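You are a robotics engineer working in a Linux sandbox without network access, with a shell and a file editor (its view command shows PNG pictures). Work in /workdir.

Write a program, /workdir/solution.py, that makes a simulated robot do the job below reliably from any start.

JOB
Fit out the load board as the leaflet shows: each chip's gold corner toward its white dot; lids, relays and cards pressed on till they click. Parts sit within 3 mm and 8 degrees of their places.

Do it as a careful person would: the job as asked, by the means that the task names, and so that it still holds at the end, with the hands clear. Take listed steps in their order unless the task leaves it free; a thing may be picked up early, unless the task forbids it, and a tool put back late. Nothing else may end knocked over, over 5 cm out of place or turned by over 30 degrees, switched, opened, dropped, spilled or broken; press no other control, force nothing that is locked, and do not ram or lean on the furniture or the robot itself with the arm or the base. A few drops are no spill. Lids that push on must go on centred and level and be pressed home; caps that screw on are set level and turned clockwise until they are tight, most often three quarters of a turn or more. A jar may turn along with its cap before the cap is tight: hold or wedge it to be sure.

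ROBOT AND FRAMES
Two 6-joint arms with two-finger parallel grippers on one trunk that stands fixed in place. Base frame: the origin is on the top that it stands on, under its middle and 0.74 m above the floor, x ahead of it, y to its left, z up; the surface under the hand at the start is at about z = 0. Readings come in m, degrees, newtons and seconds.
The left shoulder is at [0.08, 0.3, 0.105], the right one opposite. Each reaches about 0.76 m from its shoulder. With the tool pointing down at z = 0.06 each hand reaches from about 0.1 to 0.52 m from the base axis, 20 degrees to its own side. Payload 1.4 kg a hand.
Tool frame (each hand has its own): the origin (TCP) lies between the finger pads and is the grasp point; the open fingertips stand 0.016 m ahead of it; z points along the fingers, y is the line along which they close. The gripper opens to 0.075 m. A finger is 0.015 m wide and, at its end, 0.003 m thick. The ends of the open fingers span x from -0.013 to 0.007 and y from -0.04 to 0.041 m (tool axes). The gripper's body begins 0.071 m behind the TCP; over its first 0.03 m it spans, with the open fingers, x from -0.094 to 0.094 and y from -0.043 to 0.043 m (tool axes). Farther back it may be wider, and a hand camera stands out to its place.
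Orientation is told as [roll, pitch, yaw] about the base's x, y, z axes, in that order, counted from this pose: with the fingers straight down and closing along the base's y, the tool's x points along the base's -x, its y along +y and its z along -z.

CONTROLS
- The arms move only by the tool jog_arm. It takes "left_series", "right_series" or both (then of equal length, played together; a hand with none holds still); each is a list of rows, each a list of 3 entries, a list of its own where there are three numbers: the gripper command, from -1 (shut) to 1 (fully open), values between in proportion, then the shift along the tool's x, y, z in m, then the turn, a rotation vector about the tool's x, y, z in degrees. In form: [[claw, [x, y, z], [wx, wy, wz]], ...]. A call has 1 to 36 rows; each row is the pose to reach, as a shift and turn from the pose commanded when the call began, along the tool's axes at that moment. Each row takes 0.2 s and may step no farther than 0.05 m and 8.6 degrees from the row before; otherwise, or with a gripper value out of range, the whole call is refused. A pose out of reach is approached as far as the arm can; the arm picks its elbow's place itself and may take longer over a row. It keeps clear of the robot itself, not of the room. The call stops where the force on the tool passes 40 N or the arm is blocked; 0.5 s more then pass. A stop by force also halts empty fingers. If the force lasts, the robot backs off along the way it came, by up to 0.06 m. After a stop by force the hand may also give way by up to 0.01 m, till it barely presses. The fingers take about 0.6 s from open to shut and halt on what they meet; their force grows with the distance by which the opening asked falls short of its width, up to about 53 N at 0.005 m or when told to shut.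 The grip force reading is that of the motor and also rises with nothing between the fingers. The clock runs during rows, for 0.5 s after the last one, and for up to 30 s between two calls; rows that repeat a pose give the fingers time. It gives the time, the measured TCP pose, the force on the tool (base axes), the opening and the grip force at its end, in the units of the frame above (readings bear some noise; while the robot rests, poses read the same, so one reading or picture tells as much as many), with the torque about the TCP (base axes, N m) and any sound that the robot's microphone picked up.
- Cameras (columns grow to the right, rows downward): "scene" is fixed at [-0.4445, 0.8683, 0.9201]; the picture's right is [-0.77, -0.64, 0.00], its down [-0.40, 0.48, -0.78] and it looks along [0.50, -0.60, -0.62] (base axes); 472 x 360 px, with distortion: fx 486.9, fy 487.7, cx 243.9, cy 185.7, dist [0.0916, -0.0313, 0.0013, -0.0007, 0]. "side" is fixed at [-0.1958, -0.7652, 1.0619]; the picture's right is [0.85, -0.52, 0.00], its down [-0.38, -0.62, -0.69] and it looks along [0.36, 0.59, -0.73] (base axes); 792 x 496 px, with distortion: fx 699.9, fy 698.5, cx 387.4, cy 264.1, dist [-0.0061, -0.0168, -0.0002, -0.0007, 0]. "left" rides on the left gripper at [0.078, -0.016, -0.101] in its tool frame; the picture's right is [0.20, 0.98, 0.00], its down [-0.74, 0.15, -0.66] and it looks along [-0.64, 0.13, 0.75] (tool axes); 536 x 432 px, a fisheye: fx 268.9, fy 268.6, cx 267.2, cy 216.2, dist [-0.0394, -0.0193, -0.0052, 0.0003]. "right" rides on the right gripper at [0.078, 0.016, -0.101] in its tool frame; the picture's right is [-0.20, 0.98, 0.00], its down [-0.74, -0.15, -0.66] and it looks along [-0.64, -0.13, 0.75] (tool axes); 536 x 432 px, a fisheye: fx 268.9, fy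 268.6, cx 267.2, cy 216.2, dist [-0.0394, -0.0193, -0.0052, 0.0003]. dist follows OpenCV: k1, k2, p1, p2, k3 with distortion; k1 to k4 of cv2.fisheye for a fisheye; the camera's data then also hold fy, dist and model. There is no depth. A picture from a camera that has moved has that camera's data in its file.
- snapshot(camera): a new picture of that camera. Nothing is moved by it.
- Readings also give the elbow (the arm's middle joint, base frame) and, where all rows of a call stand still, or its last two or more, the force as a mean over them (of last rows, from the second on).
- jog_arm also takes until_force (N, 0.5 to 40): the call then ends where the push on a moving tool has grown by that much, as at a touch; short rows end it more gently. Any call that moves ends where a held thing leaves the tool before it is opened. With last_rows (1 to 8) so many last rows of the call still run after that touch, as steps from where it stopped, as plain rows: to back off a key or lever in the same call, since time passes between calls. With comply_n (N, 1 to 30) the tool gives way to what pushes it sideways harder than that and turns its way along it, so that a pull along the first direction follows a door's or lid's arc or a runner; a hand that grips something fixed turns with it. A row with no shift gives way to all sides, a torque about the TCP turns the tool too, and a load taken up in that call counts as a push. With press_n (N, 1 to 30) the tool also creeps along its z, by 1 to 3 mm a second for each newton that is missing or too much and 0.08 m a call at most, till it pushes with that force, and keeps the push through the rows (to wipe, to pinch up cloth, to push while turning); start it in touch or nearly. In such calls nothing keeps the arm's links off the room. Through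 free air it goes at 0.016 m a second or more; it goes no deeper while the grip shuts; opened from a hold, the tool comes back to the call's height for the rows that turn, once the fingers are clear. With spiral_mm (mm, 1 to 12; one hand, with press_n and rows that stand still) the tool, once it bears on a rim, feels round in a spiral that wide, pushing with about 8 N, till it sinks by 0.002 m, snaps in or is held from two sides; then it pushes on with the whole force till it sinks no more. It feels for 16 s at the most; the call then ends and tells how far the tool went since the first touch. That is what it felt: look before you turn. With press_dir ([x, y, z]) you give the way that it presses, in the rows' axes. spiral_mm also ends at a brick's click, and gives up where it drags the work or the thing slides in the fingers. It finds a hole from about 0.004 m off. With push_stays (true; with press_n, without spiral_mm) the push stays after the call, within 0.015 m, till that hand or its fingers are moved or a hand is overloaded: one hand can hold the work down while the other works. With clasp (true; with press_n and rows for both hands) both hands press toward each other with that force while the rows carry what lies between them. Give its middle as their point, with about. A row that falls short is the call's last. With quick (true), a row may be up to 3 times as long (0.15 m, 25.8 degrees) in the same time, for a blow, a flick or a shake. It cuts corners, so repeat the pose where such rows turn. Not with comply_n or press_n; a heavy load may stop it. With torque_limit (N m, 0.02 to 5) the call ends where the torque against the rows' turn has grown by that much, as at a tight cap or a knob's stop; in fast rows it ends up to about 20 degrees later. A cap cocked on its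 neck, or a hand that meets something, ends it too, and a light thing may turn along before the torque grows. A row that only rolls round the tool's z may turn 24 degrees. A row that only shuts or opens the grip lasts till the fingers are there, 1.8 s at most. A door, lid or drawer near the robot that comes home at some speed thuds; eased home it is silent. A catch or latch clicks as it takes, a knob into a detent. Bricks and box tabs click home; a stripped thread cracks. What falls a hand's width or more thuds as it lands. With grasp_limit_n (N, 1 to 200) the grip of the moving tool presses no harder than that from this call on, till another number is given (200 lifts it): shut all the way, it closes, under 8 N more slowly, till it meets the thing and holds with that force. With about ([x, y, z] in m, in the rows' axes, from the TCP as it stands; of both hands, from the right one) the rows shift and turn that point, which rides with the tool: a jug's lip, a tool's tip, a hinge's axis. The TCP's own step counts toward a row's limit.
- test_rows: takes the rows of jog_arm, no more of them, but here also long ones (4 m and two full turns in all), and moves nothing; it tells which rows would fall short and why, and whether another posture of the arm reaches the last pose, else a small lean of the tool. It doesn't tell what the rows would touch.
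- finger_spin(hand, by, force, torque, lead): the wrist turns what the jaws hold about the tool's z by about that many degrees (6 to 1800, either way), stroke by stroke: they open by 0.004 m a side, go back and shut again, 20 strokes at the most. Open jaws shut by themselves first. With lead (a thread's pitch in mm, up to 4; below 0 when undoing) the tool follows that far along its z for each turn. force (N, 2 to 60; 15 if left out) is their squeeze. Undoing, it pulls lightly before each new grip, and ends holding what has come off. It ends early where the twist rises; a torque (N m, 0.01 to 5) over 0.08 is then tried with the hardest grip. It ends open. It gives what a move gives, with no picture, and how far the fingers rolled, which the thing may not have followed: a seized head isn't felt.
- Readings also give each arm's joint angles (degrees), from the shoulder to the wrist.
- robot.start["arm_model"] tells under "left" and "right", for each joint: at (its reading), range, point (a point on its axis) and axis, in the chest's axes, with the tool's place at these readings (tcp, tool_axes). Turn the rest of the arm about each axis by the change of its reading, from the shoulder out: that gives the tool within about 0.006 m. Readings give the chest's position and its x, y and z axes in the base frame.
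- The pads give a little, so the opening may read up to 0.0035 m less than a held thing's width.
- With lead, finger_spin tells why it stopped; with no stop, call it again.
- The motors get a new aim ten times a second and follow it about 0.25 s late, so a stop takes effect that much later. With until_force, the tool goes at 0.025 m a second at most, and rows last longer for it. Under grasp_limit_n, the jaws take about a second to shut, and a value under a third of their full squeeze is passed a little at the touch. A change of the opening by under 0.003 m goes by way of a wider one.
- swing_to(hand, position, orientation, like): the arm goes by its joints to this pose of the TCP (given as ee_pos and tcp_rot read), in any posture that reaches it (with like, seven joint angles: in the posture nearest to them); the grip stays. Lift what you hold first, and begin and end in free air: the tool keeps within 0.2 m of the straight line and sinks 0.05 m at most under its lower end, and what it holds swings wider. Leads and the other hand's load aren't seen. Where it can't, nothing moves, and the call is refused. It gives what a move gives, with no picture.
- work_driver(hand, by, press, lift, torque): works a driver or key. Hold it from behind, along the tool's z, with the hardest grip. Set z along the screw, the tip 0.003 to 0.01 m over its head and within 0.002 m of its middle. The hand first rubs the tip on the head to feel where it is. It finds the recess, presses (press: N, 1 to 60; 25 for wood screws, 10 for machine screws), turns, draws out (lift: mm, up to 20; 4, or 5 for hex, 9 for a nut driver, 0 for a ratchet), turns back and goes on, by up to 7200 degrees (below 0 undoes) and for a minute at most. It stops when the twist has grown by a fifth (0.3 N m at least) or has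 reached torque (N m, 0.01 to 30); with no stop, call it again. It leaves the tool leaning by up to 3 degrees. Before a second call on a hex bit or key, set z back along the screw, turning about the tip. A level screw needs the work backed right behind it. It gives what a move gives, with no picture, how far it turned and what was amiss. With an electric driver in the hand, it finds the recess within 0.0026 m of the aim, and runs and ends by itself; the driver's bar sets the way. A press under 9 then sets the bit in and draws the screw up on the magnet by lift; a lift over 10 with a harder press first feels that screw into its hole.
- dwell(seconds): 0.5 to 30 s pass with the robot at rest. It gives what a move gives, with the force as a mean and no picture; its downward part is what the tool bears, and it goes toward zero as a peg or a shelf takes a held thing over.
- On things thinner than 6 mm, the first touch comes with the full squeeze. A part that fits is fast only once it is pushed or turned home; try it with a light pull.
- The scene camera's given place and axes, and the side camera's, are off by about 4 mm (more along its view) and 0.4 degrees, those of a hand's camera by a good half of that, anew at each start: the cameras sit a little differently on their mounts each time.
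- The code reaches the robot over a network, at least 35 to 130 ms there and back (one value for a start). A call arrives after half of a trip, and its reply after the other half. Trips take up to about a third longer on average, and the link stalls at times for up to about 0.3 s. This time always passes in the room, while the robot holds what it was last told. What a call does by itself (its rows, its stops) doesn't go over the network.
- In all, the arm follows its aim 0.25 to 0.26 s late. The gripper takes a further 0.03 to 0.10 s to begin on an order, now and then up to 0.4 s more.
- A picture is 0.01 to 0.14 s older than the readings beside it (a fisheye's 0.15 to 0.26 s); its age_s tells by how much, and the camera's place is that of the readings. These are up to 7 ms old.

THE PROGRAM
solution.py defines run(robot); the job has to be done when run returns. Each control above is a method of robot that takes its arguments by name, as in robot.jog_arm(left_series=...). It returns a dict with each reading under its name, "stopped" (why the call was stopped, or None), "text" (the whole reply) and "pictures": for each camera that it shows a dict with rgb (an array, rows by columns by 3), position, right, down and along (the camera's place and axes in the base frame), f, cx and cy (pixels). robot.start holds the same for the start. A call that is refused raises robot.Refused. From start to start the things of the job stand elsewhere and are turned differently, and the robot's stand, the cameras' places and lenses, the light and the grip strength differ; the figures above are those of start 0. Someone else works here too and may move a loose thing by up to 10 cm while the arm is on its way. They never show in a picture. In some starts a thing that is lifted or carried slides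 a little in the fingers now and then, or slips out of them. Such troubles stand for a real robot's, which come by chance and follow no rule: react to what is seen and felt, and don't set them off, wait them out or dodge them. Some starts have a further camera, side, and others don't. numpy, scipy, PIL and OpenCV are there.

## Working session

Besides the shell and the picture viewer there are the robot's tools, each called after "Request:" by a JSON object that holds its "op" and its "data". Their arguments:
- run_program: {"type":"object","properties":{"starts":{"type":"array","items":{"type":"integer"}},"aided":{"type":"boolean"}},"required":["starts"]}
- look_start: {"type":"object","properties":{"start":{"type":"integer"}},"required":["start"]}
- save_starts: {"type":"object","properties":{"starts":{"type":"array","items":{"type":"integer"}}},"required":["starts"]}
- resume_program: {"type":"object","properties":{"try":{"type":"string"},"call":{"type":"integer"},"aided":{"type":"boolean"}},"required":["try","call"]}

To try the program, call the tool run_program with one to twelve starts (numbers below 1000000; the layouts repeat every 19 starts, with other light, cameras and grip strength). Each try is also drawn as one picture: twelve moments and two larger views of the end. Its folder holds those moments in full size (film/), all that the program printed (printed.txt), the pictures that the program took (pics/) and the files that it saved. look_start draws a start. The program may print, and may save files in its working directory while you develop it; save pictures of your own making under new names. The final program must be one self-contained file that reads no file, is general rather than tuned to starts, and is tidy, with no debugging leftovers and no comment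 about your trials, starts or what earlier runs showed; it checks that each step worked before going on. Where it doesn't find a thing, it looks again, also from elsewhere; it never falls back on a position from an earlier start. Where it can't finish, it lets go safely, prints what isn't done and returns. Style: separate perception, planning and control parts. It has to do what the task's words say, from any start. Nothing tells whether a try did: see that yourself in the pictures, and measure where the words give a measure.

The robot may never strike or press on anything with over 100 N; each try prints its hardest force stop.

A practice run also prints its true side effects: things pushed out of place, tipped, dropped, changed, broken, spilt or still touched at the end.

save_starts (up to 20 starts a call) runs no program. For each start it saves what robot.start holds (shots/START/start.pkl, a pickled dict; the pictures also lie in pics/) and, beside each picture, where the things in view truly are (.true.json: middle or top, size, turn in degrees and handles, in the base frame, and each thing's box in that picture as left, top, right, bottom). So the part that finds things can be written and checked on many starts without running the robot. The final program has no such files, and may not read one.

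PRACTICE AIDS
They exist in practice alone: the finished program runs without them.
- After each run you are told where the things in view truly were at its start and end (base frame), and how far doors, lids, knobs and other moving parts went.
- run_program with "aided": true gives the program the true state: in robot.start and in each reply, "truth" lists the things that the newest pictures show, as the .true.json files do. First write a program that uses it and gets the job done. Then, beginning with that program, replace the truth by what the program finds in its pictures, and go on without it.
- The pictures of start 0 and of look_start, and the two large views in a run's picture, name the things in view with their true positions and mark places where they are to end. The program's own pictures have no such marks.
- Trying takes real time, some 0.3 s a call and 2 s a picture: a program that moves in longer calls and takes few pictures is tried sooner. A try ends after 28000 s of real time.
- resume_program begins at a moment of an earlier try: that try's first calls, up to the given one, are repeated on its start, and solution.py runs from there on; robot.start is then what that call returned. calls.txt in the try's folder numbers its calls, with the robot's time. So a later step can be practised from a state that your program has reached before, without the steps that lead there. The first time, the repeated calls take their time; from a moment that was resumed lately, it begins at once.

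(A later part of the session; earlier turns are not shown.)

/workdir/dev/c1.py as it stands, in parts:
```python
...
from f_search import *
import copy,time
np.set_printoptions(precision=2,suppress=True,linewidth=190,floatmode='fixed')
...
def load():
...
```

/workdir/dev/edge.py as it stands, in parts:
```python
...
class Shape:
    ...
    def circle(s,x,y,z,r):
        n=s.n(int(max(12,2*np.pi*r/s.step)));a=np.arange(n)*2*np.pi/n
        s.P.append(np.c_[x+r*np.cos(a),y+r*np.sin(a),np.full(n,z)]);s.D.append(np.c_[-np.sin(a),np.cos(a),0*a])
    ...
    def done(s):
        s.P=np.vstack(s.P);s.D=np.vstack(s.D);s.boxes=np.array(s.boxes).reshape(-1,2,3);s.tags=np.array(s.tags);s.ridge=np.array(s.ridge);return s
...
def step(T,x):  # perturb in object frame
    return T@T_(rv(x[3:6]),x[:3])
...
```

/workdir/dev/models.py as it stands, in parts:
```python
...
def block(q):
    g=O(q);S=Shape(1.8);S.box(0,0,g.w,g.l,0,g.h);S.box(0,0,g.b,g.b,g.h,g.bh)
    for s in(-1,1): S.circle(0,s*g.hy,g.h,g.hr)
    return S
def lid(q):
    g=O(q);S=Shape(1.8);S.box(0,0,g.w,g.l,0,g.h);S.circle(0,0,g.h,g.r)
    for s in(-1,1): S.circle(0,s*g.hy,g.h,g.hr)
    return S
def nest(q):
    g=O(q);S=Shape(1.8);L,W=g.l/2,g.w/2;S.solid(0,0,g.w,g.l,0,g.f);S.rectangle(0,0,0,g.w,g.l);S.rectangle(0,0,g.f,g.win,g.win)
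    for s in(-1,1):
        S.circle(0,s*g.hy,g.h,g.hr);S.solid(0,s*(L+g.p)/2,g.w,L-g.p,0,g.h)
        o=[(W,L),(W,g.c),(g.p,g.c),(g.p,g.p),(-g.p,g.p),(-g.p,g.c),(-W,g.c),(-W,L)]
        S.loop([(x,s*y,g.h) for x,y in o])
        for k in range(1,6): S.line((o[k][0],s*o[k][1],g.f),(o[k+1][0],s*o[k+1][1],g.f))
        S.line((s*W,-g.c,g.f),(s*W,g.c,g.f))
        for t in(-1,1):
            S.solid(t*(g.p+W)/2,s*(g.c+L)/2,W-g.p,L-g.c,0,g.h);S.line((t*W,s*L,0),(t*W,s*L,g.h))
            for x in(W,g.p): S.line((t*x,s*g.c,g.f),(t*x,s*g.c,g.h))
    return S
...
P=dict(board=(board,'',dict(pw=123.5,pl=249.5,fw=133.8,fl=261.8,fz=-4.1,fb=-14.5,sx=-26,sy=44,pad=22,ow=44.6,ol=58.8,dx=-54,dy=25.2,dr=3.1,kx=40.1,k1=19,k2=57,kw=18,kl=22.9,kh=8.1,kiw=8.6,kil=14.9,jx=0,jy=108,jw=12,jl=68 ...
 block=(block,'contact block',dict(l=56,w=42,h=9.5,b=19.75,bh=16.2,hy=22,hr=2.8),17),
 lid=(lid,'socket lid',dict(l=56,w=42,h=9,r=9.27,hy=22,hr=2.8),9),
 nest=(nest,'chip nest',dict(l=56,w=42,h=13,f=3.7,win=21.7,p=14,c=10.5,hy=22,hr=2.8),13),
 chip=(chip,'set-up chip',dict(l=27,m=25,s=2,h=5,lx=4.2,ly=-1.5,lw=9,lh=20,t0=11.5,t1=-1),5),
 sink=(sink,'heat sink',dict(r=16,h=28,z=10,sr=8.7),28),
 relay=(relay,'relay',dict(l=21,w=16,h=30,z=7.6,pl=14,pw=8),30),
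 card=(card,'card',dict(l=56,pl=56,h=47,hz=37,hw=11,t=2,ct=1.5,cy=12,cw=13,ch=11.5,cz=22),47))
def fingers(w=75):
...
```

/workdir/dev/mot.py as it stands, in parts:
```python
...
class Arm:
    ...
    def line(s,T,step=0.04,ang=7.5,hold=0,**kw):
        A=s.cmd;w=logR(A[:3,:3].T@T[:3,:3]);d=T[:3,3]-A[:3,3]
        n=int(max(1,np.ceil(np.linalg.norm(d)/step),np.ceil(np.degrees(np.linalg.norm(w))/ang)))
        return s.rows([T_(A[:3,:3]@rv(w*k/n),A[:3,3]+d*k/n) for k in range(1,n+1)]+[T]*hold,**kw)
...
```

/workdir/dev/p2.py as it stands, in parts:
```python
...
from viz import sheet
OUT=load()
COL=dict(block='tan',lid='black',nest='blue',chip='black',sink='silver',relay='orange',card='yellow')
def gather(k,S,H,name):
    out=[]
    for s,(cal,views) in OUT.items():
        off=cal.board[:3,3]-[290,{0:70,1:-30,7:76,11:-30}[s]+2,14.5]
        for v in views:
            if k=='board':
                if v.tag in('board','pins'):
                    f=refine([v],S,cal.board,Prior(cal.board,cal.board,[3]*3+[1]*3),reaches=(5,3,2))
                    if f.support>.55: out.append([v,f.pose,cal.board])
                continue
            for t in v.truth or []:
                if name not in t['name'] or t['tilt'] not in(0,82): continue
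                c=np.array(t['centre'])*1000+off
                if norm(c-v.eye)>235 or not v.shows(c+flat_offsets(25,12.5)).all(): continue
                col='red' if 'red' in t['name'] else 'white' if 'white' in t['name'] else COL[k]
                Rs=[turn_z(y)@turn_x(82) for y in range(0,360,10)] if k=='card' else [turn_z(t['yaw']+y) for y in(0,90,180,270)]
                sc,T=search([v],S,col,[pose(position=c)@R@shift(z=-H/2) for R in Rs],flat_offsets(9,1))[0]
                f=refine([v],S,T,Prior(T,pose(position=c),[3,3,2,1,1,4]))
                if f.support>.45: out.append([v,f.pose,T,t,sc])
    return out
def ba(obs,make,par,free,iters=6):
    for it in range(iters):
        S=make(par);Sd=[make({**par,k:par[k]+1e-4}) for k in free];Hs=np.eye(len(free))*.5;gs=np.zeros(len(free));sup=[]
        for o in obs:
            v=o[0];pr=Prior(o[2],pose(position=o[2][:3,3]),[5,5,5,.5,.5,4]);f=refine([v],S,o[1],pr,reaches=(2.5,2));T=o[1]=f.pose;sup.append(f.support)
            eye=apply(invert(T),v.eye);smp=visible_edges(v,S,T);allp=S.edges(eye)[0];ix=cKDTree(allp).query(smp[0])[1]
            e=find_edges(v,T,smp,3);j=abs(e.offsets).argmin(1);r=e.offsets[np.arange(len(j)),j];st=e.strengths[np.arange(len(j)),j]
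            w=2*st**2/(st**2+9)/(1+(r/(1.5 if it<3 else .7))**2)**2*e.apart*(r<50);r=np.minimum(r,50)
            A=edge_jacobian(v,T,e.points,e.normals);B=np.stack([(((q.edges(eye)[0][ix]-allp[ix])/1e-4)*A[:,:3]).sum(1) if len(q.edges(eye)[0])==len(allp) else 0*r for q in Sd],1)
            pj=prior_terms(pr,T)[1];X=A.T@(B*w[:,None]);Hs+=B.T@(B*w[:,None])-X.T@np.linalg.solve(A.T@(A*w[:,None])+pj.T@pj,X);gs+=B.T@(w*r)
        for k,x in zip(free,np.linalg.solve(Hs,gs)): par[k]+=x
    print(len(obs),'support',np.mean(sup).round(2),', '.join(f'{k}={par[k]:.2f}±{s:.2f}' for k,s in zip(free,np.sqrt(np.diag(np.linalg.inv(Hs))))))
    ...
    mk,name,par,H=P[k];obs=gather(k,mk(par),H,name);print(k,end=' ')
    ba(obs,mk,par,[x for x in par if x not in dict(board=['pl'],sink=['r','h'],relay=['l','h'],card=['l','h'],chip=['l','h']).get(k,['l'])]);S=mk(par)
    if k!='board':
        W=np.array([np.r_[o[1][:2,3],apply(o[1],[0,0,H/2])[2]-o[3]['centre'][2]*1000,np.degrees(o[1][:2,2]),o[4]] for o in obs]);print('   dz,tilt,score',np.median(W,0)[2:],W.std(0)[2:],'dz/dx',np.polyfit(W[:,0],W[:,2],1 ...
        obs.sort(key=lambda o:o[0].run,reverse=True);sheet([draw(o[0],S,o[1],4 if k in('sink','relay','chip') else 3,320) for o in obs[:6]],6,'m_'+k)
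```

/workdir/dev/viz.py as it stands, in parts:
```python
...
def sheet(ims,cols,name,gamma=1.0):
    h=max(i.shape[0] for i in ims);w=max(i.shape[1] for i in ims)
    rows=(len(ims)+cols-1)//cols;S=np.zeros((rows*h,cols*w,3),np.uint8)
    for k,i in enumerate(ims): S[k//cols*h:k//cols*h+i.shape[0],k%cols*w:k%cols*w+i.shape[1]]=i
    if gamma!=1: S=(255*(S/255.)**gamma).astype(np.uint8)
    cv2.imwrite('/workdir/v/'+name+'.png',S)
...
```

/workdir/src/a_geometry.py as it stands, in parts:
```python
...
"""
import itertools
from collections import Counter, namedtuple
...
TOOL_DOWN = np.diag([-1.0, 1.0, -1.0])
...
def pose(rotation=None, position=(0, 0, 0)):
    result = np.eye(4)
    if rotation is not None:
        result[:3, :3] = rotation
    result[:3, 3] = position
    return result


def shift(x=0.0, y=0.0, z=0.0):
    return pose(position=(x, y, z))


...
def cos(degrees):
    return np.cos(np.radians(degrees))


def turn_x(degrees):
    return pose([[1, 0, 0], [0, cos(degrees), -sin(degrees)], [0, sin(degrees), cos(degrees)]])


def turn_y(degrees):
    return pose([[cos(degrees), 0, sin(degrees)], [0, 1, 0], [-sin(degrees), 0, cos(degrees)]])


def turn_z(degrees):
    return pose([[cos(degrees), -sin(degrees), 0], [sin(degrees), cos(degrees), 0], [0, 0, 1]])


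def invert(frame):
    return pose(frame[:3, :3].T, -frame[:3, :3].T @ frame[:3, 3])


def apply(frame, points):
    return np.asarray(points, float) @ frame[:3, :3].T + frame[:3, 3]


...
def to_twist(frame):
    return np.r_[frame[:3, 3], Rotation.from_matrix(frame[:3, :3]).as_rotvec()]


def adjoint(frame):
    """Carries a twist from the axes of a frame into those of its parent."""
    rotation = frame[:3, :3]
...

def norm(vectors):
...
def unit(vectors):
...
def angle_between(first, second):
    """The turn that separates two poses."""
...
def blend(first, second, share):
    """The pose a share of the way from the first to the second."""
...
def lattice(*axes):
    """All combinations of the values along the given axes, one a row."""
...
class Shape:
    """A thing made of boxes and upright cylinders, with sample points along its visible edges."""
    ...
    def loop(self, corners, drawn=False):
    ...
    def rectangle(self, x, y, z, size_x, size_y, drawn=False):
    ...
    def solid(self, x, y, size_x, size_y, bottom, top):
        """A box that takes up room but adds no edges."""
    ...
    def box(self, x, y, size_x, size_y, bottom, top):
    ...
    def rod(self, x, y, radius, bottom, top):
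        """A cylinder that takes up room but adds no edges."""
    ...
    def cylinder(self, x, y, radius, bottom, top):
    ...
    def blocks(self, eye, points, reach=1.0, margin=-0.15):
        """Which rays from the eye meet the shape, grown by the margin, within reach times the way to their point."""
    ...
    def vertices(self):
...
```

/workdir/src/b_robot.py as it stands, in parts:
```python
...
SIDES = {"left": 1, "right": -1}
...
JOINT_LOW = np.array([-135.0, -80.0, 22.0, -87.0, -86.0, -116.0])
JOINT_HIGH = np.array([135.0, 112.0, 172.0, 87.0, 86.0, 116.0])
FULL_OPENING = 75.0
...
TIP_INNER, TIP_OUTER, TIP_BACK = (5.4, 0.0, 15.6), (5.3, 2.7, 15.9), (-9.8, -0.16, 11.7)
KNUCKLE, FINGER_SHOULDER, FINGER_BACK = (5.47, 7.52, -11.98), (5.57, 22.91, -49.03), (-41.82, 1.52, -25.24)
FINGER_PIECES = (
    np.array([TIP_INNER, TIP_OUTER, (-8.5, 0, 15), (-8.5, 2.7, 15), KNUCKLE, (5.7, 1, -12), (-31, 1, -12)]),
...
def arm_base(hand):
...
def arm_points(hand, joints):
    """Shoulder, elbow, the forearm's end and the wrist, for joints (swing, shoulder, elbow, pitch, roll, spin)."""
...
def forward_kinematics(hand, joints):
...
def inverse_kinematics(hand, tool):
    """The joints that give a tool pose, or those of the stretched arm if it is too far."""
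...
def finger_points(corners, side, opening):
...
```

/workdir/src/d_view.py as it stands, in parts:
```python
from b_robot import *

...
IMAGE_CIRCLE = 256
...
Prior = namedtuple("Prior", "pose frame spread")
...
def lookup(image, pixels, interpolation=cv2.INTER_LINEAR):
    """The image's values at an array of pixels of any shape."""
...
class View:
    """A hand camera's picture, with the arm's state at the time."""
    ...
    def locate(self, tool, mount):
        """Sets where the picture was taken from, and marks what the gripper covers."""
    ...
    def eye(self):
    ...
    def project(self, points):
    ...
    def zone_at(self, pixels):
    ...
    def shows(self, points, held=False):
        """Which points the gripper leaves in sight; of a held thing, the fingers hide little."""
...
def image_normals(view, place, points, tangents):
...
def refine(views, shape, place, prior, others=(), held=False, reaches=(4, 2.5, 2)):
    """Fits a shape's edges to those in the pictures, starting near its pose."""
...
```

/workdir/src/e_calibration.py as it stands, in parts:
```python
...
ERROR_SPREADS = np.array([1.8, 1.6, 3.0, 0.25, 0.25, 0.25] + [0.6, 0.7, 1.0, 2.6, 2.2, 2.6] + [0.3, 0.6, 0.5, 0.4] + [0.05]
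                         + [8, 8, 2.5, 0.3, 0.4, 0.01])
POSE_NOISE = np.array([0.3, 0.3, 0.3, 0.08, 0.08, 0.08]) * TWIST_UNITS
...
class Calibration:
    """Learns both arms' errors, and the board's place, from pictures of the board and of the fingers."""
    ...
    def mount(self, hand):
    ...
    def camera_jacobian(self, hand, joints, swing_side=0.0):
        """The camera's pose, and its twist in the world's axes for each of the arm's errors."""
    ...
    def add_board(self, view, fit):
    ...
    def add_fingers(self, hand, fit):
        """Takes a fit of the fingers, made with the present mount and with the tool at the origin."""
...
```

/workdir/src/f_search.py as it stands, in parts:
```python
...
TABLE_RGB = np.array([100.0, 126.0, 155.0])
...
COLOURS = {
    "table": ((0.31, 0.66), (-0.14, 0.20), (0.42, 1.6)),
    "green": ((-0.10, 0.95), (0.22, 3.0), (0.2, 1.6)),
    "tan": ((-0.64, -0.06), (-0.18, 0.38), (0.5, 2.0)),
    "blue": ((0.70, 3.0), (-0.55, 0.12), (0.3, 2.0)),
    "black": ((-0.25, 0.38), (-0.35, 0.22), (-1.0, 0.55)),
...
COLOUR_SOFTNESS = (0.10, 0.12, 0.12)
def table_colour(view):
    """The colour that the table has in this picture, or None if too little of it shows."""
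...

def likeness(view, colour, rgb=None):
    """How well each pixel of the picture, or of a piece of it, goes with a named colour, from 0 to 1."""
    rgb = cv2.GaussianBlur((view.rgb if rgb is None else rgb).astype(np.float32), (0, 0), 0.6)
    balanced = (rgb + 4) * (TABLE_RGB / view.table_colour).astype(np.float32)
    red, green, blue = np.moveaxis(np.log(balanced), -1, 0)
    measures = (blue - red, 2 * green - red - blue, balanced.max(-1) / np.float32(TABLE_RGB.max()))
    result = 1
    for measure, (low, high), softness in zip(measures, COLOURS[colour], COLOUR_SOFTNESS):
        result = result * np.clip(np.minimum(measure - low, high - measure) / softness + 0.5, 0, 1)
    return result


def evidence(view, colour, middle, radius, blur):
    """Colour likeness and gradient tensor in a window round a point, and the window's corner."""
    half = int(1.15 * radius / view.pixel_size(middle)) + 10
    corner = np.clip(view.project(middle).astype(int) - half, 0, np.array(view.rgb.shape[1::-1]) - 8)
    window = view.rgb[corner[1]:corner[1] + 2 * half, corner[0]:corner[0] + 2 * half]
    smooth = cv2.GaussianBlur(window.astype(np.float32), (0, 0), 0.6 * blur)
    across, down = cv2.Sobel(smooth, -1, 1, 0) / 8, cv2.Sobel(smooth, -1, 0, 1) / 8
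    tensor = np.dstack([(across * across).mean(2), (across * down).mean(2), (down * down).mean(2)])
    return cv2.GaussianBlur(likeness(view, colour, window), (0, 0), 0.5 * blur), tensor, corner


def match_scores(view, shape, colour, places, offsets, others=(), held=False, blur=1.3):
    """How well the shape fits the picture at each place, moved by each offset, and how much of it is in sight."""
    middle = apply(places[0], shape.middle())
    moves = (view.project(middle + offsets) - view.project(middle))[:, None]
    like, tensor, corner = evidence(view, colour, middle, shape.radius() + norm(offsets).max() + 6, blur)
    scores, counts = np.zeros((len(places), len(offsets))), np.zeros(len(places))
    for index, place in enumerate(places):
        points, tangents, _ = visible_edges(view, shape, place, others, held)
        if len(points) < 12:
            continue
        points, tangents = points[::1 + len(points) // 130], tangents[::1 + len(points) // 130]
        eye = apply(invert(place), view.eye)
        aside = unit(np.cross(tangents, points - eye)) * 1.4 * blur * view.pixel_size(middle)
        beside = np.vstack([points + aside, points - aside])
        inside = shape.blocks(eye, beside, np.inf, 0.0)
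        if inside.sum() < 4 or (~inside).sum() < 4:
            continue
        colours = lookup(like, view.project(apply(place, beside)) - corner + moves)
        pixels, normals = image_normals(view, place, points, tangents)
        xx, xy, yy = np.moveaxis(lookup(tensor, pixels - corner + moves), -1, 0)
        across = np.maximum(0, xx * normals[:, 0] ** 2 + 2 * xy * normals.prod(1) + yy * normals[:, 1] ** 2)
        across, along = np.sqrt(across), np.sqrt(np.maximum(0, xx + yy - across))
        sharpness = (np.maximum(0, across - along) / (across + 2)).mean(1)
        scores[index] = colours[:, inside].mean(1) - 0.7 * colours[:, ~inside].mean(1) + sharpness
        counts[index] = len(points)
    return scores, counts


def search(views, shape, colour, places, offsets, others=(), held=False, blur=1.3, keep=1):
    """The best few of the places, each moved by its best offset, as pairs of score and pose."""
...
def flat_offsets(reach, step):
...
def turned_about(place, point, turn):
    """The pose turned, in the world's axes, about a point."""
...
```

View /workdir/v/a.png

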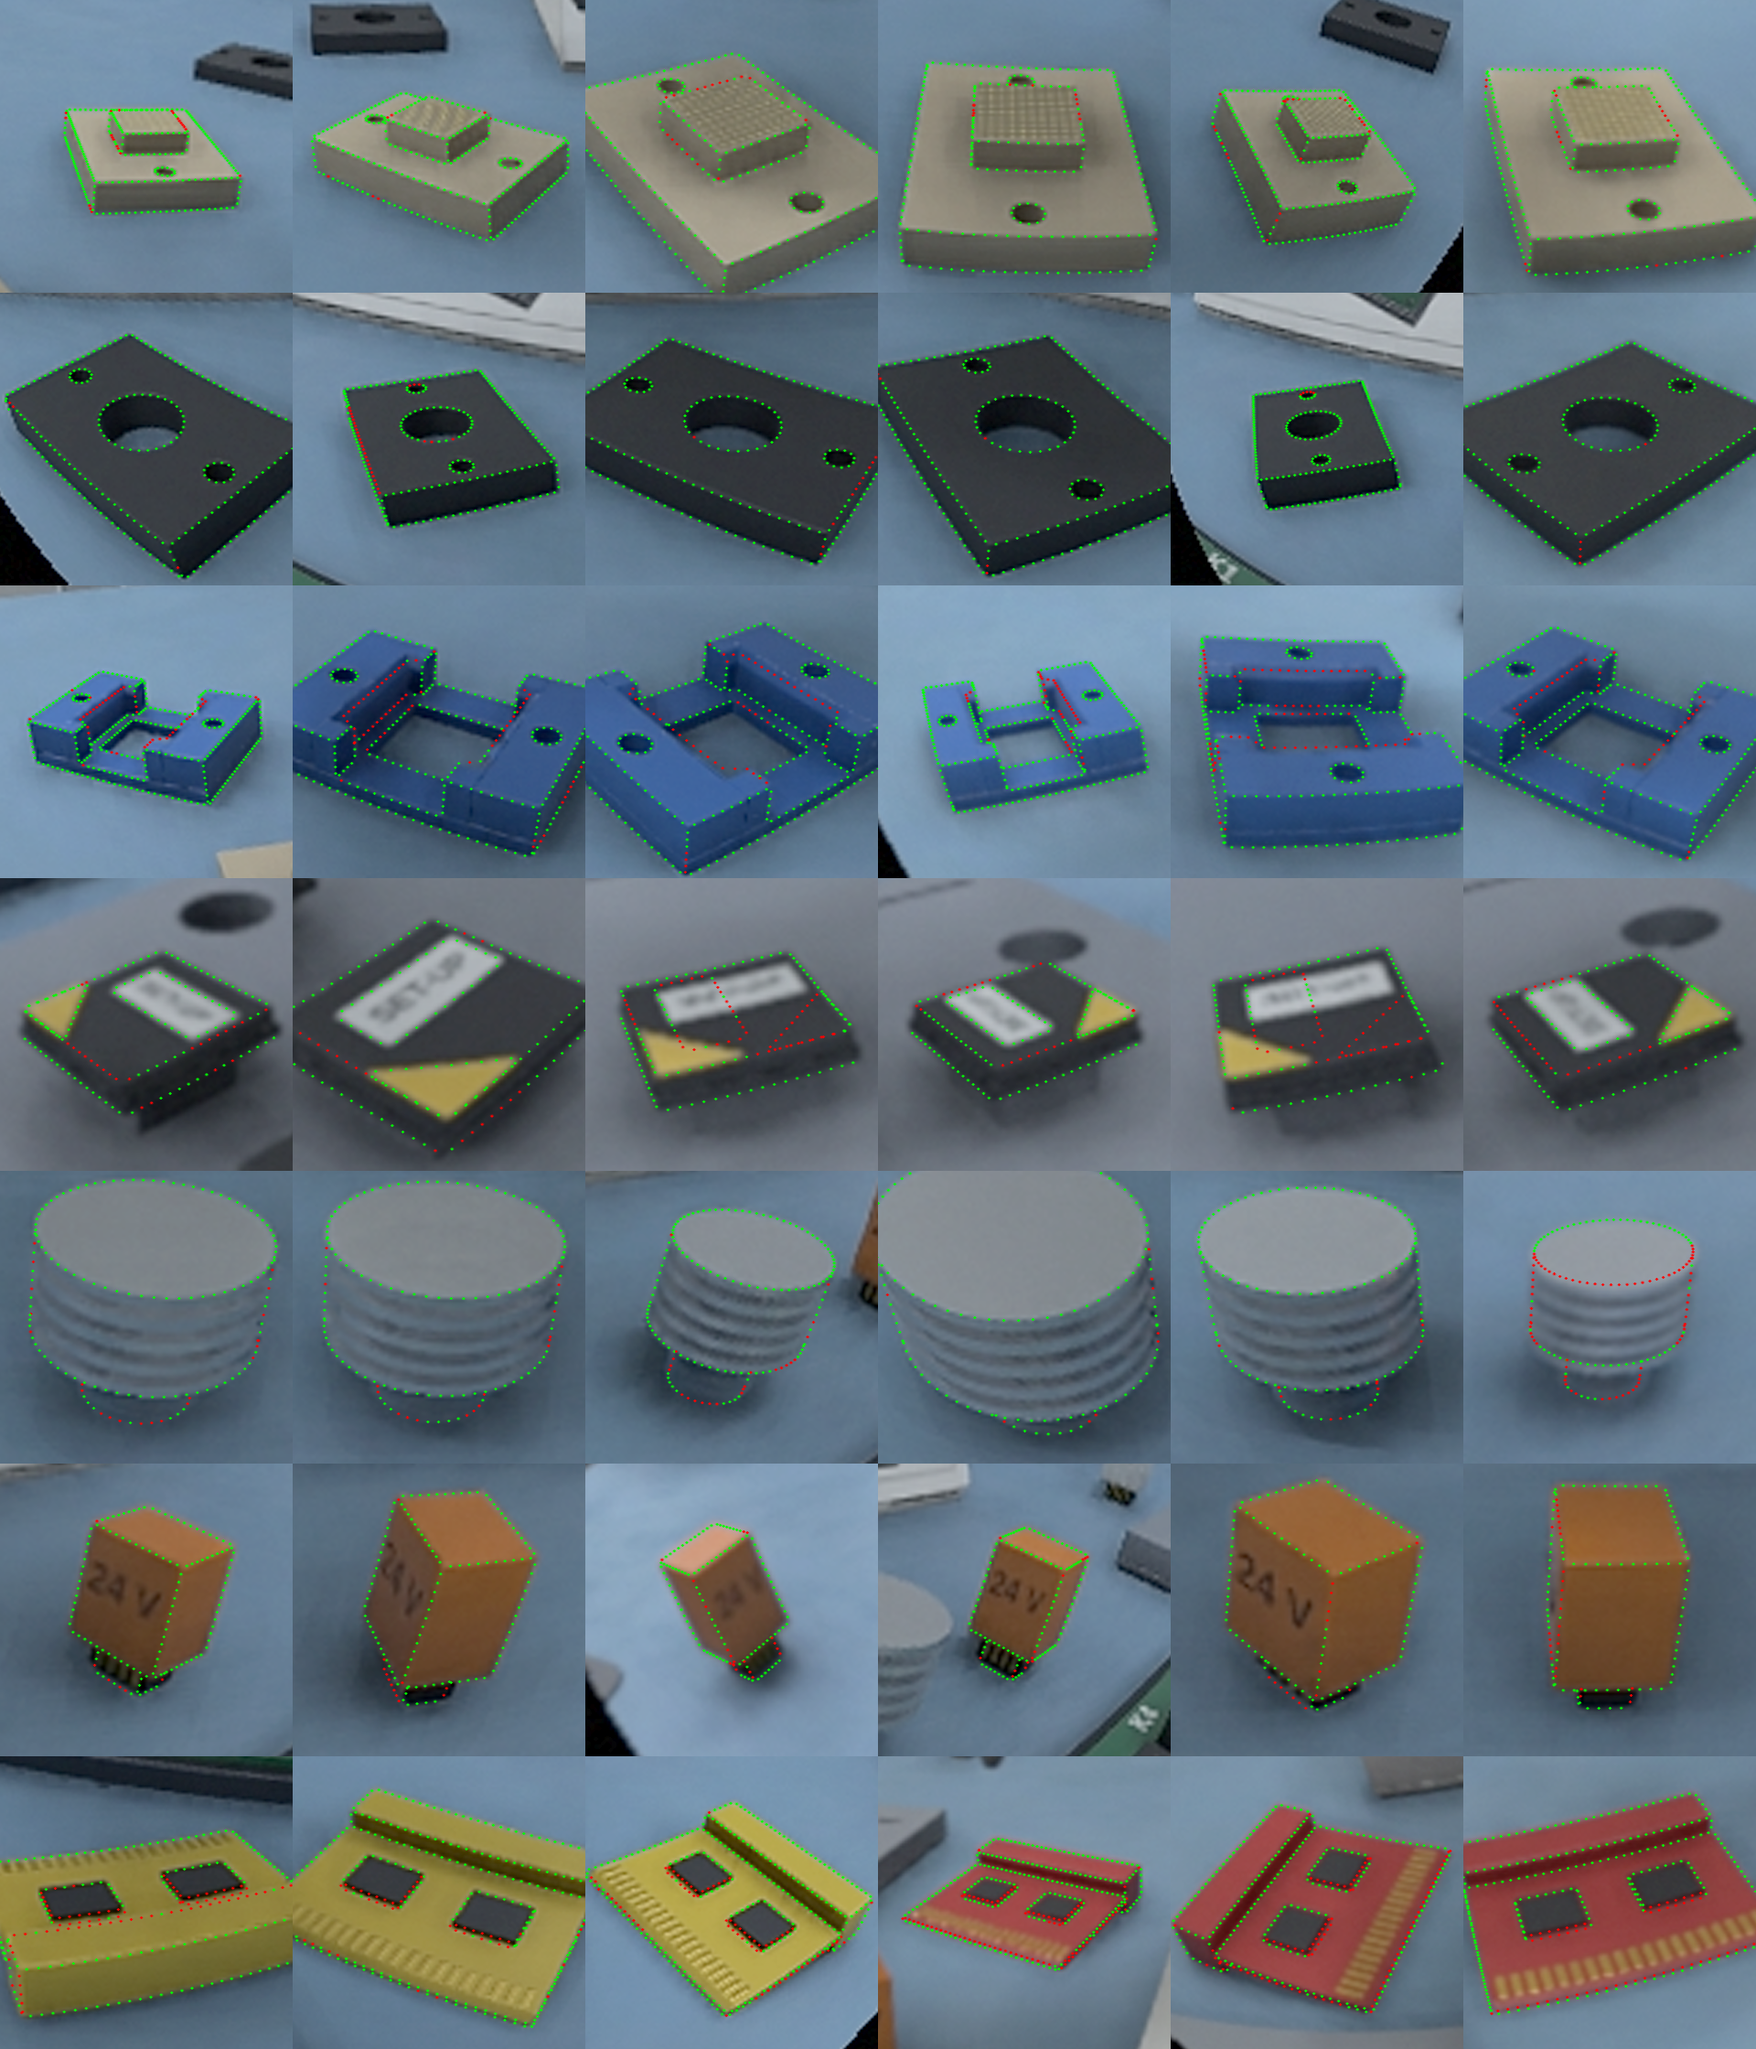

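```bash
cd /workdir/src; python - <<'E'
s=open('f_search.py').read()
old=s[s.index("        beside = np.vstack([points + aside, points - aside])"):s.index("        pixels, normals = image_normals(view, place, points, tangents)\n        xx")]
new='''        ahead, behind = (shape.blocks(eye, points + side * aside, np.inf, 0.0) for side in (1, -1))
        outline = ahead != behind
        if outline.sum() < 6:
            continue
        inward = (aside * np.where(ahead, 1, -1)[:, None])[outline]
        inside, outside = (lookup(like, view.project(apply(place, points[outline] + side * inward)) - corner + moves)
                           for side in (1, -1))
'''
s=s.replace(old,new).replace("colours[:, inside].mean(1) - 0.7 * colours[:, ~inside].mean(1) + sharpness","inside.mean(1) - 0.7 * outside.mean(1) + sharpness")
old=s[s.index("    result = 1\n"):s.index("def evidence")]
new='''    return np.max([np.prod([np.clip(np.minimum(measure - low, high - measure) / softness + 0.5, 0, 1)
                            for measure, (low, high), softness in zip(measures, COLOURS[name], COLOUR_SOFTNESS)], 0)
                   for name in colour.split(" or ")], 0)


'''
s=s.replace(old,new)
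open('f_search.py','w').write(s)
E
cd /workdir/dev; python - <<'E'
s=open('models.py').read()
s=s.replace("S.box(0,0,g.w,g.l,0,g.h);S.box(0,0,g.b","S.box(0,0,g.w,g.l,g.z0,g.h);S.box(0,0,g.b").replace("S.box(0,0,g.w,g.l,0,g.h);S.circle(0,0,g.h,g.r)","S.box(0,0,g.w,g.l,g.z0,g.h);S.circle(0,0,g.h,g.r)")
s=s.replace("S.rectangle(0,0,0,g.w,g.l);S.rectangle(0,0,g.f","S.rectangle(0,0,g.z0,g.w,g.l);S.rectangle(0,0,g.f")
s=s.replace("S.loop([(x,s*y,g.h) for x,y in o])","S.loop([(x,s*y,g.h) for x,y in [(W,L),(W,g.c),(g.pt,g.c),(g.pt,g.pt),(-g.pt,g.pt),(-g.pt,g.c),(-W,g.c),(-W,L)]])")
s=s.replace("dict(l=56,w=42,h=9.5,","dict(z0=.1,l=56,w=42,h=9.8,").replace("dict(l=56,w=42,h=9,r","dict(z0=.3,l=56,w=42,h=8.7,r").replace("dict(l=56,w=42,h=13,f=3.7","dict(z0=.2,pt=15.3,l=56,w=42,h=12.8,f=3.5")
s=s.replace("r=16,h=28,z=10,sr=8.7","r=16,h=28,z=12,sr=8.5").replace("m=25,s=2,h=5,lx=4.2,ly=-1.5,lw=9,lh=20,t0=11.5","m=25.7,s=1.5,h=5,lx=4,ly=-1.4,lw=8.5,lh=19.5,t0=12.8")
s=s.replace("z=7.6,pl=14,pw=8","z=8,pl=14,pw=8").replace("hz=37,hw=11,t=2","hz=36.6,hw=10.2,t=1.6")
open('models.py','w').write(s)
s=open('p2.py').read()
s=s.replace("chip='black'","chip='black or yellow'").replace("[5,5,5,.5,.5,4]","[5,5,.5 if TIGHT else 5,.3,.3,4]").replace("OUT=load()","OUT=load();TIGHT=1")
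s=s.replace("dict(board=['pl'],sink=['r','h'],relay=['l','h'],card=['l','h'],chip=['l','h']).get(k,['l'])","dict(board=['pl'],sink=['h'],relay=['h','pl','pw'],card=['h','pl'],chip=['h','s'],block=['h'],lid=['h'],nest=['h']).get(k,['l'])").replace("[0,0,H/2]","[0,0,H/2]").replace("+2,14.5]","+4,14.3]")
s=s.replace("Rs=[turn_z(y)@turn_x(82) for y in range(0,360,10)]","Rs=[turn_z(y)@turn_x(82.5) for y in range(0,360,4)]")
open('p2.py','w').write(s)
E
export OMP_NUM_THREADS=1; python p2.py block lid nest chip sink relay card; cat > t.py <<'E'
from c1 import *
from viz import sheet
OUT=load();cal,views=OUT[0];c=np.array([317-6.8,-180-.9,0]);ims=[]
g=flat_offsets(80,20)+c
vs=sorted(views,key=lambda v:-(v.shows(g)*(v.eye[2]/norm(g-v.eye)**3)).sum())[:3]
for v in vs:
    X=lattice(np.arange(110,-110,-.4),np.arange(110,-110,-.4),[14]).reshape(550,550,3)+c
    im=lookup(v.rgb,v.project(X),cv2.INTER_CUBIC)[:,:,::-1].copy()
    for k in range(-100,101,20): u=int((110-k)/.4);cv2.putText(im,str(k),(u-8,12),0,.35,(0,0,255));cv2.putText(im,str(k),(0,u+3),0,.35,(0,0,255));cv2.line(im,(u,14),(u,22),(0,0,255));cv2.line(im,(24,u),(32,u),(0,0,255))
    ims.append(im)
sheet(ims,3,'a',.8)
E
python t.py
```

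```text
block 25 support 0.92 z0=0.14±0.05, l=55.91±0.06, w=41.73±0.05, b=19.75±0.05, bh=16.55±0.04, hy=22.00±0.04, hr=2.80±0.03
   dz,tilt,score [0.19 0.00 0.05 1.39] [0.29 0.10 0.07 0.14] dz/dx -0.001
lid 21 support 0.91 z0=0.32±0.05, l=56.06±0.09, w=41.82±0.07, r=9.33±0.03, hy=22.03±0.05, hr=2.81±0.03
   dz,tilt,score [0.22 0.04 0.05 1.45] [0.27 0.08 0.07 0.18] dz/dx 0.0002
nest 27 support 0.87 z0=0.30±0.05, pt=15.74±0.02, l=55.85±0.06, w=41.86±0.05, f=3.66±0.04, win=21.51±0.05, p=13.95±0.04, c=10.92±0.04, hy=21.98±0.04, hr=2.79±0.02
   dz,tilt,score [ 0.19  0.02 -0.01  1.55] [0.25 0.07 0.06 0.09] dz/dx -0.0031
chip 31 support 0.85 l=26.87±0.06, m=25.55±0.04, lx=4.00±0.03, ly=-1.40±0.04, lw=8.47±0.04, lh=19.41±0.07, t0=12.71±0.03, t1=-1.05±0.05
   dz,tilt,score [0.09 0.03 0.00 1.18] [0.21 0.07 0.05 0.13] dz/dx 0.0118
sink 19 support 0.86 r=16.09±0.03, z=11.89±0.06, sr=8.23±0.13
   dz,tilt,score [0.18 0.03 0.01 1.14] [0.20 0.08 0.05 0.19] dz/dx -0.001
relay 28 support 0.84 l=20.62±0.06, w=15.57±0.04, z=8.60±0.07
   dz,tilt,score [ 0.18 -0.01  0.01  1.19] [0.20 0.05 0.05 0.16] dz/dx -0.0006
card 18 support 0.85 l=55.89±0.14, hz=36.34±0.06, hw=10.52±0.09, t=1.59±0.12, ct=1.35±0.10, cy=12.09±0.05, cw=12.76±0.16, ch=11.16±0.13, cz=22.39±0.05
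   dz,tilt,score [  0.50 -48.68 -29.09   1.51] [ 0.44 44.23 25.75  0.11] dz/dx -0.003
```

View /workdir/v/a.png

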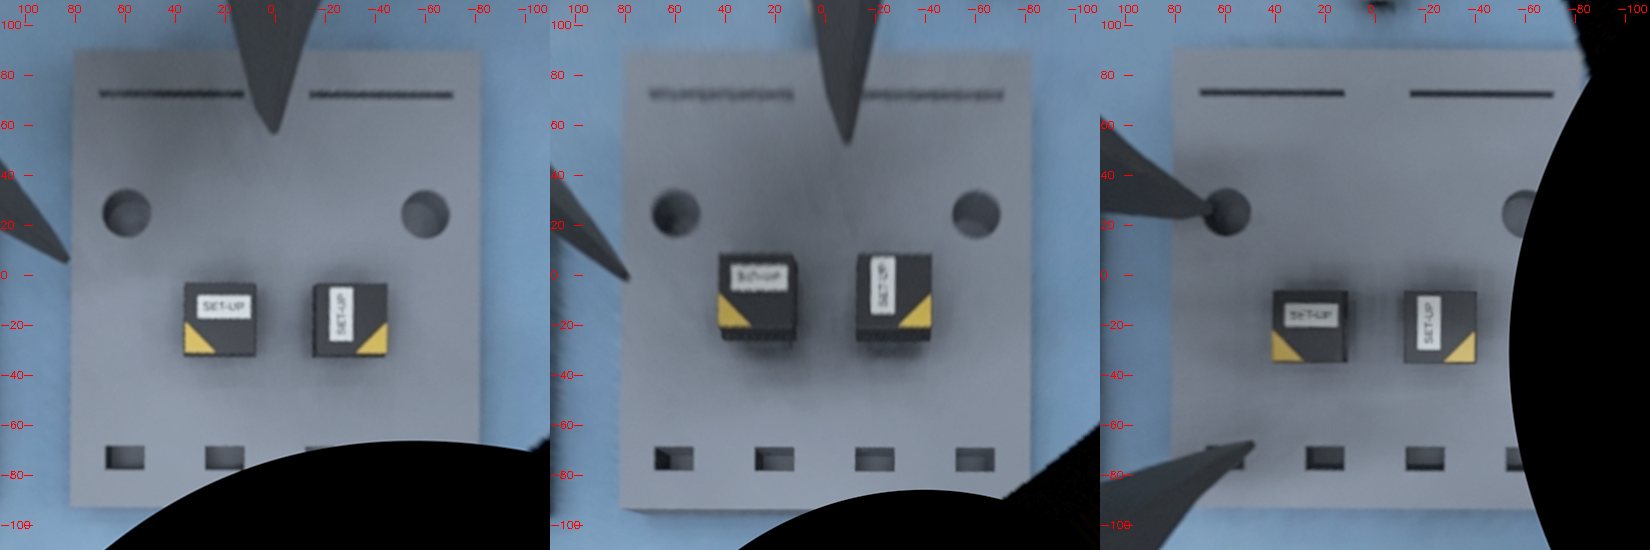

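```bash
cd /workdir/src; sed -i '/^BOARD_TOP = 14.5$/,+1d' e_calibration.py; sed -i 's/^from b_robot import \*/from c_kit import */' d_view.py; cat > c_kit.py <<'E'
from b_robot import *


# ======================================================================================================================
# The kit and the leaflet's steps
# ======================================================================================================================
# The board's frame lies in the middle of its top, x away from the robot. A part's frame lies in the middle of its
# underside and is parallel to the board's when the part is seated.

BOARD_TOP, TRAY_TOP = 14.3, 14.0
SITE_X, SITES_Y, PIN_Y, PIN_TOP = -26.0, (44.0, -44.0), 22.0, 30.0
SOCKET_X, SOCKETS_Y, SOCKET_TOP = 40.0, (57.0, 19.0, -19.0, -57.0), 8.3
SLOTS_Y, SLOT_TOP = (108.0, -108.0), 11.5
TRAY_SLOTS = ((74, 42), (74, -42))
TRAY_HOLES = ((26, 60), (26, -60))
TRAY_POCKETS = ((-72, 60), (-72, 20), (-72, -20), (-72, -60))
TRAY_PEDESTALS, PEDESTAL_TOP = ((-18, 24), (-18, -24)), 22.0


def board_shape():
    shape = Shape(3.0)
    shape.solid(0, 0, 123.5, 249.5, -3.6, 0)
    shape.rectangle(0, 0, 0, 123.5, 249.5)
    shape.solid(0, 0, 133.3, 261.0, -BOARD_TOP, -3.6)
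    shape.rectangle(0, 0, -3.6, 133.3, 261.0)
    for y in SITES_Y:
        shape.rectangle(SITE_X, y, 0, 22.1, 22.1)
        shape.rectangle(SITE_X, y, 0, 44.6, 58.8, drawn=True)
        shape.circle(SITE_X - 28, y + 25.1, 0, 3.1)
        for side in (-1, 1):
            shape.rod(SITE_X, y + side * PIN_Y, 2.5, 0, PIN_TOP)
    for y in SOCKETS_Y:
        shape.box(SOCKET_X, y, 17.95, 22.8, 0, SOCKET_TOP)
        shape.rectangle(SOCKET_X, y, SOCKET_TOP, 8.6, 14.85)
    for y in SLOTS_Y:
        shape.box(0, y, 67.7, 11.9, 0, SLOT_TOP)
        shape.rectangle(0, y, SLOT_TOP, 56.7, 3.0)
    return shape


def board_top_shape():
    shape = Shape(5.0)
    shape.solid(0, 0, 123.5, 249.5, -1, 0)
    shape.rectangle(0, 0, 0, 123.5, 249.5)
    return shape


def tray_shape():
    shape = Shape(3.5)
    shape.box(0, 0, 183.6, 163.6, 0, TRAY_TOP)
    for x, y in TRAY_SLOTS:
        shape.rectangle(x, y, TRAY_TOP, 2.6, 58)
    for x, y in TRAY_HOLES:
        shape.circle(x, y, TRAY_TOP, 9.7)
    for x, y in TRAY_POCKETS:
        shape.rectangle(x, y, TRAY_TOP, 9.5, 15.5)
    for x, y in TRAY_PEDESTALS:
        shape.solid(x, y, 16, 16, TRAY_TOP, PEDESTAL_TOP - 0.5)
    return shape


def with_pin_holes(shape, top):
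    for side in (-1, 1):
        shape.circle(0, side * PIN_Y, top, 2.8)
    return shape


def block_shape():
    shape = Shape(1.8)
    shape.box(0, 0, 41.75, 55.9, 0.15, 9.8)
    shape.box(0, 0, 19.75, 19.75, 9.8, 16.55)
    return with_pin_holes(shape, 9.8)


def nest_shape():
    shape, (wide, long, top, floor, pocket, mouth, channel) = Shape(1.8), (20.93, 27.93, 12.8, 3.66, 13.95, 15.74, 10.92)
    shape.solid(0, 0, 2 * wide, 2 * long, 0.3, floor)
    shape.rectangle(0, 0, 0.3, 2 * wide, 2 * long)
    shape.rectangle(0, 0, floor, 21.5, 21.5)
    for side in (-1, 1):
        shape.solid(0, side * (long + pocket + 1) / 2, 2 * wide, long - pocket - 1, 0.3, top)
        rim, foot = ([(wide, channel), (inner, channel), (inner, inner), (-inner, inner), (-inner, channel), (-wide, channel)]
                     for inner in (mouth, pocket))
        shape.loop([(x, side * y, top) for x, y in [(wide, long), *rim, (-wide, long)]])
        for start, end in zip(foot, foot[1:]):
            shape.line((start[0], side * start[1], floor), (end[0], side * end[1], floor))
        shape.line((side * wide, -channel, floor), (side * wide, channel, floor))
        for end in (-1, 1):
            shape.solid(end * (pocket + wide) / 2, side * (channel + long) / 2, wide - pocket, long - channel, 0.3, top)
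            shape.line((end * wide, side * long, 0.3), (end * wide, side * long, top))
            shape.line((end * wide, side * channel, floor), (end * wide, side * channel, top))
    return with_pin_holes(shape, top)


def chip_shape():
    shape = Shape(1.5)
    for size, bottom, top, edge in ((26.9, 0, 1.5, 0), (25.55, 1.5, 5, 5)):
        shape.solid(0, 0, size, size, bottom, top)
        shape.rectangle(0, 0, edge, size, size)
    shape.rectangle(4.0, -1.4, 5, 8.5, 19.4)
    shape.line((-1.05, 12.7, 5), (-12.7, 1.05, 5))
    return shape


def lid_shape():
    shape = Shape(1.8)
    shape.box(0, 0, 41.8, 56.0, 0.3, 8.7)
    shape.circle(0, 0, 8.7, 9.33)
    return with_pin_holes(shape, 8.7)


def sink_shape():
    shape = Shape(1.5)
    shape.cylinder(0, 0, 16.05, 11.9, 28)
    shape.rod(0, 0, 8.5, 0, 11.9)
    return shape


def relay_shape():
    shape = Shape(1.5)
    shape.box(0, 0, 15.6, 20.6, 8.4, 29.8)
    shape.solid(0, 0, 7.6, 13.6, 0, 8.4)
    shape.rectangle(0, 0, 0.2, 7.6, 13.6)
    return shape


def card_shape():
    shape = Shape(1.8)
    shape.box(0, 0, 55.9, 10.5, 36.35, 47)
    shape.box(0, 0, 56, 1.6, 0, 36.35)
    for x, y in lattice((-12.1, 12.1), (-1.5, 1.5)):
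        shape.box(x, y, 12.8, 1.35, 16.8, 28)
    return shape


def finger_shape():
    """The outlines of the open fingers, in the tool frame."""
    shape = Shape(3.0)
    for side in (-1, 1):
        for ends in ((TIP_INNER, TIP_OUTER), (TIP_OUTER, KNUCKLE), (KNUCKLE, FINGER_SHOULDER), (TIP_BACK, FINGER_BACK),
                     (TIP_INNER, FINGER_FRONT)):
            shape.line(*finger_points(ends, side, FULL_OPENING))
    return shape


BOARD, BOARD_FACE, TRAY, FINGERS = board_shape(), board_top_shape(), tray_shape(), finger_shape()

# A way to hold a part: the jaws close along its y turned by heading, on two faces of that width and length that reach
# from bottom to top. Of two ways, the one with the lower cost is preferred.
Hold = namedtuple("Hold", "heading width length bottom top cost")

# symmetry: how many turns about z leave the part the same. lies: the ways it may lie on the table, likeliest first.
# homes: its places on the tray. entry: the height over the board at which it meets its seat's rim or pins.
Kind = namedtuple("Kind", "name colour shape symmetry lies homes holds entry clicks")
Step = namedtuple("Step", "name kind seat base")

UPRIGHT, OVERTURNED, ON_SIDE, ON_END = np.eye(4), turn_x(180), turn_y(90), turn_x(90)
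ROUND = 12


def plate(name, colour, shape, top, clicks):
    return Kind(name, colour, shape, 2, (UPRIGHT, OVERTURNED, ON_SIDE, ON_END), (),
                (Hold(0, 56, 42, 0, top, 0.0), Hold(90, 42, 56, 0, top, 0.2)), PIN_TOP, clicks)


def relay(colour):
    return Kind(colour + " relay", colour, relay_shape(), 2, (UPRIGHT, ON_SIDE, ON_END, OVERTURNED),
                tuple(shift(x, y, 6) for x, y in TRAY_POCKETS),
                (Hold(0, 21, 16, 8, 30, 0.0), Hold(90, 16, 21, 8, 30, 0.0)), SOCKET_TOP, True)


def card(colour):
    return Kind(colour + " card", colour, card_shape(), 2, (turn_x(82.3), OVERTURNED, ON_SIDE),
                tuple(shift(x, y, 4.5) @ turn_z(90) for x, y in TRAY_SLOTS),
                (Hold(90, 56, 10.5, 36.4, 47, 0.0), Hold(0, 10.5, 56, 36.4, 47, 0.0)), SLOT_TOP, True)


BLOCK = plate("contact block", "tan", block_shape(), 10, False)
NEST = plate("chip nest", "blue", nest_shape(), 13, False)._replace(holds=(Hold(0, 56, 42, 0, 13, 0.0),))
LID = plate("socket lid", "black", lid_shape(), 9, True)
CHIP = Kind("chip", "black or yellow", chip_shape(), 1, (UPRIGHT, OVERTURNED),
            tuple(shift(x, y, PEDESTAL_TOP) @ turn_z(heading) for x, y in TRAY_PEDESTALS for heading in (0, 90, 180, 270)),
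            (Hold(0, 27, 27, 0, 5, 0.0), Hold(90, 27, 27, 0, 5, 0.0)), 23.0, False)
SINK = Kind("heat sink", "silver", sink_shape(), ROUND, (UPRIGHT, OVERTURNED, ON_SIDE),
            tuple(shift(x, y, 4) for x, y in TRAY_HOLES),
            tuple(Hold(heading, 32, 8, 12, 28, 0.0) for heading in range(0, 180, 30)), 32.0, False)
ORANGE_RELAY, WHITE_RELAY, RED_CARD, YELLOW_CARD = relay("orange"), relay("white"), card("red"), card("yellow")


def leaflet_steps():
    """The steps in the leaflet's order; a step's base is the step that it builds on."""
    steps, below = [], (None, None)
    for kind, height in ((BLOCK, 0.0), (NEST, 10.0), (CHIP, 16.8), (LID, 23.0), (SINK, 22.0)):
        names = [f"{kind.name} on site {number}" for number in (1, 2)]
        steps += [Step(name, kind, shift(SITE_X, y, height), base) for name, y, base in zip(names, SITES_Y, below)]
        below = names
    for number, (kind, y) in enumerate(zip((ORANGE_RELAY, WHITE_RELAY, ORANGE_RELAY, ORANGE_RELAY), SOCKETS_Y), 1):
        steps.append(Step(f"{kind.name} in K{number}", kind, shift(SOCKET_X, y, 0.3), None))
    for number, (kind, y) in enumerate(zip((RED_CARD, YELLOW_CARD), SLOTS_Y), 1):
        steps.append(Step(f"{kind.name} in J{number}", kind, shift(0, y, 1.5), None))
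    return steps


STEPS = leaflet_steps()


def twins(kind):
    """The turns that leave a part the same."""
    return [turn_z(360 * index / kind.symmetry) for index in range(kind.symmetry)]


def resting(kind, turn, x, y, floor=0.0):
    """The pose of a part that lies turned in this way with its middle over a spot."""
    place = turn @ pose(position=-kind.shape.middle())
    return shift(x, y, floor + 0.15 - apply(place, kind.shape.vertices())[:, 2].min()) @ place
E
python - <<'E'
s=open('/workdir/src/b_robot.py').read()
s=s.replace("FINGER_PIECES = (","FINGER_FRONT = (6.07, 3.01, -53.6)\nFINGER_PIECES = (")
open('/workdir/src/b_robot.py','w').write(s)
s=open('/workdir/src/f_search.py').read()
old=s[s.index("def likeness"):s.index("def evidence")]
new='''def likeness(view, colour, rgb):
    """How well pixels of the view go with a named colour, from 0 to 1."""
    balanced = (rgb + np.float32(4)) * (TABLE_RGB / view.table_colour).astype(np.float32)
    red, green, blue = np.moveaxis(np.log(balanced), -1, 0)
    measures = (blue - red, 2 * green - red - blue, balanced.max(-1) / np.float32(TABLE_RGB.max()))
    return np.max([np.prod([np.clip(np.minimum(measure - low, high - measure) / softness + 0.5, 0, 1)
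                            for measure, (low, high), softness in zip(measures, COLOURS[name], COLOUR_SOFTNESS)], 0)
                   for name in colour.split(" or ")], 0)


'''
s=s.replace(old,new).replace("cv2.GaussianBlur(likeness(view, colour, window), (0, 0), 0.5 * blur)","cv2.GaussianBlur(likeness(view, colour, smooth), (0, 0), 0.5 * blur)")
open('/workdir/src/f_search.py','w').write(s)
E
cat > h_terrain.py <<'E'
from g_finder import *


# ======================================================================================================================
# Perception: what is in the way
# ======================================================================================================================

HULL_LEVELS = np.array([2.0, 8, 15, 24, 34, 46, 60, 75])
UNKNOWN_HEIGHT = 85.0
LEAFLET_SLOPE, LEAFLET_BEHIND_BOARD = 1.9, 150.0


def silhouette(view, things, grow):
    """A mask of the pixels that the given things cover."""
    mask = np.zeros(view.zones.shape, np.uint8)
    for shape, place in things:
        for corners in shape.corners:
            around = np.vstack([corners, (corners[:, None] + corners[None, ::3]).reshape(-1, 3) / 2])
            pixels = view.project(apply(place, around))
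            if (norm(pixels - view.centre) < IMAGE_CIRCLE).any():
                cv2.fillConvexPoly(mask, cv2.convexHull(pixels.round().astype(np.int32)), 1)
    return cv2.dilate(mask, np.ones((2 * grow + 1,) * 2, np.uint8))


class Surroundings:
    """Carves out the room over the table: a point seen against the bare table is free."""

    def __init__(self):
        self.free = np.zeros((len(HULL_LEVELS), *MAP_CELLS.shape[:2]), np.uint8)
        self.taken = np.zeros_like(self.free)

    def add(self, view, known):
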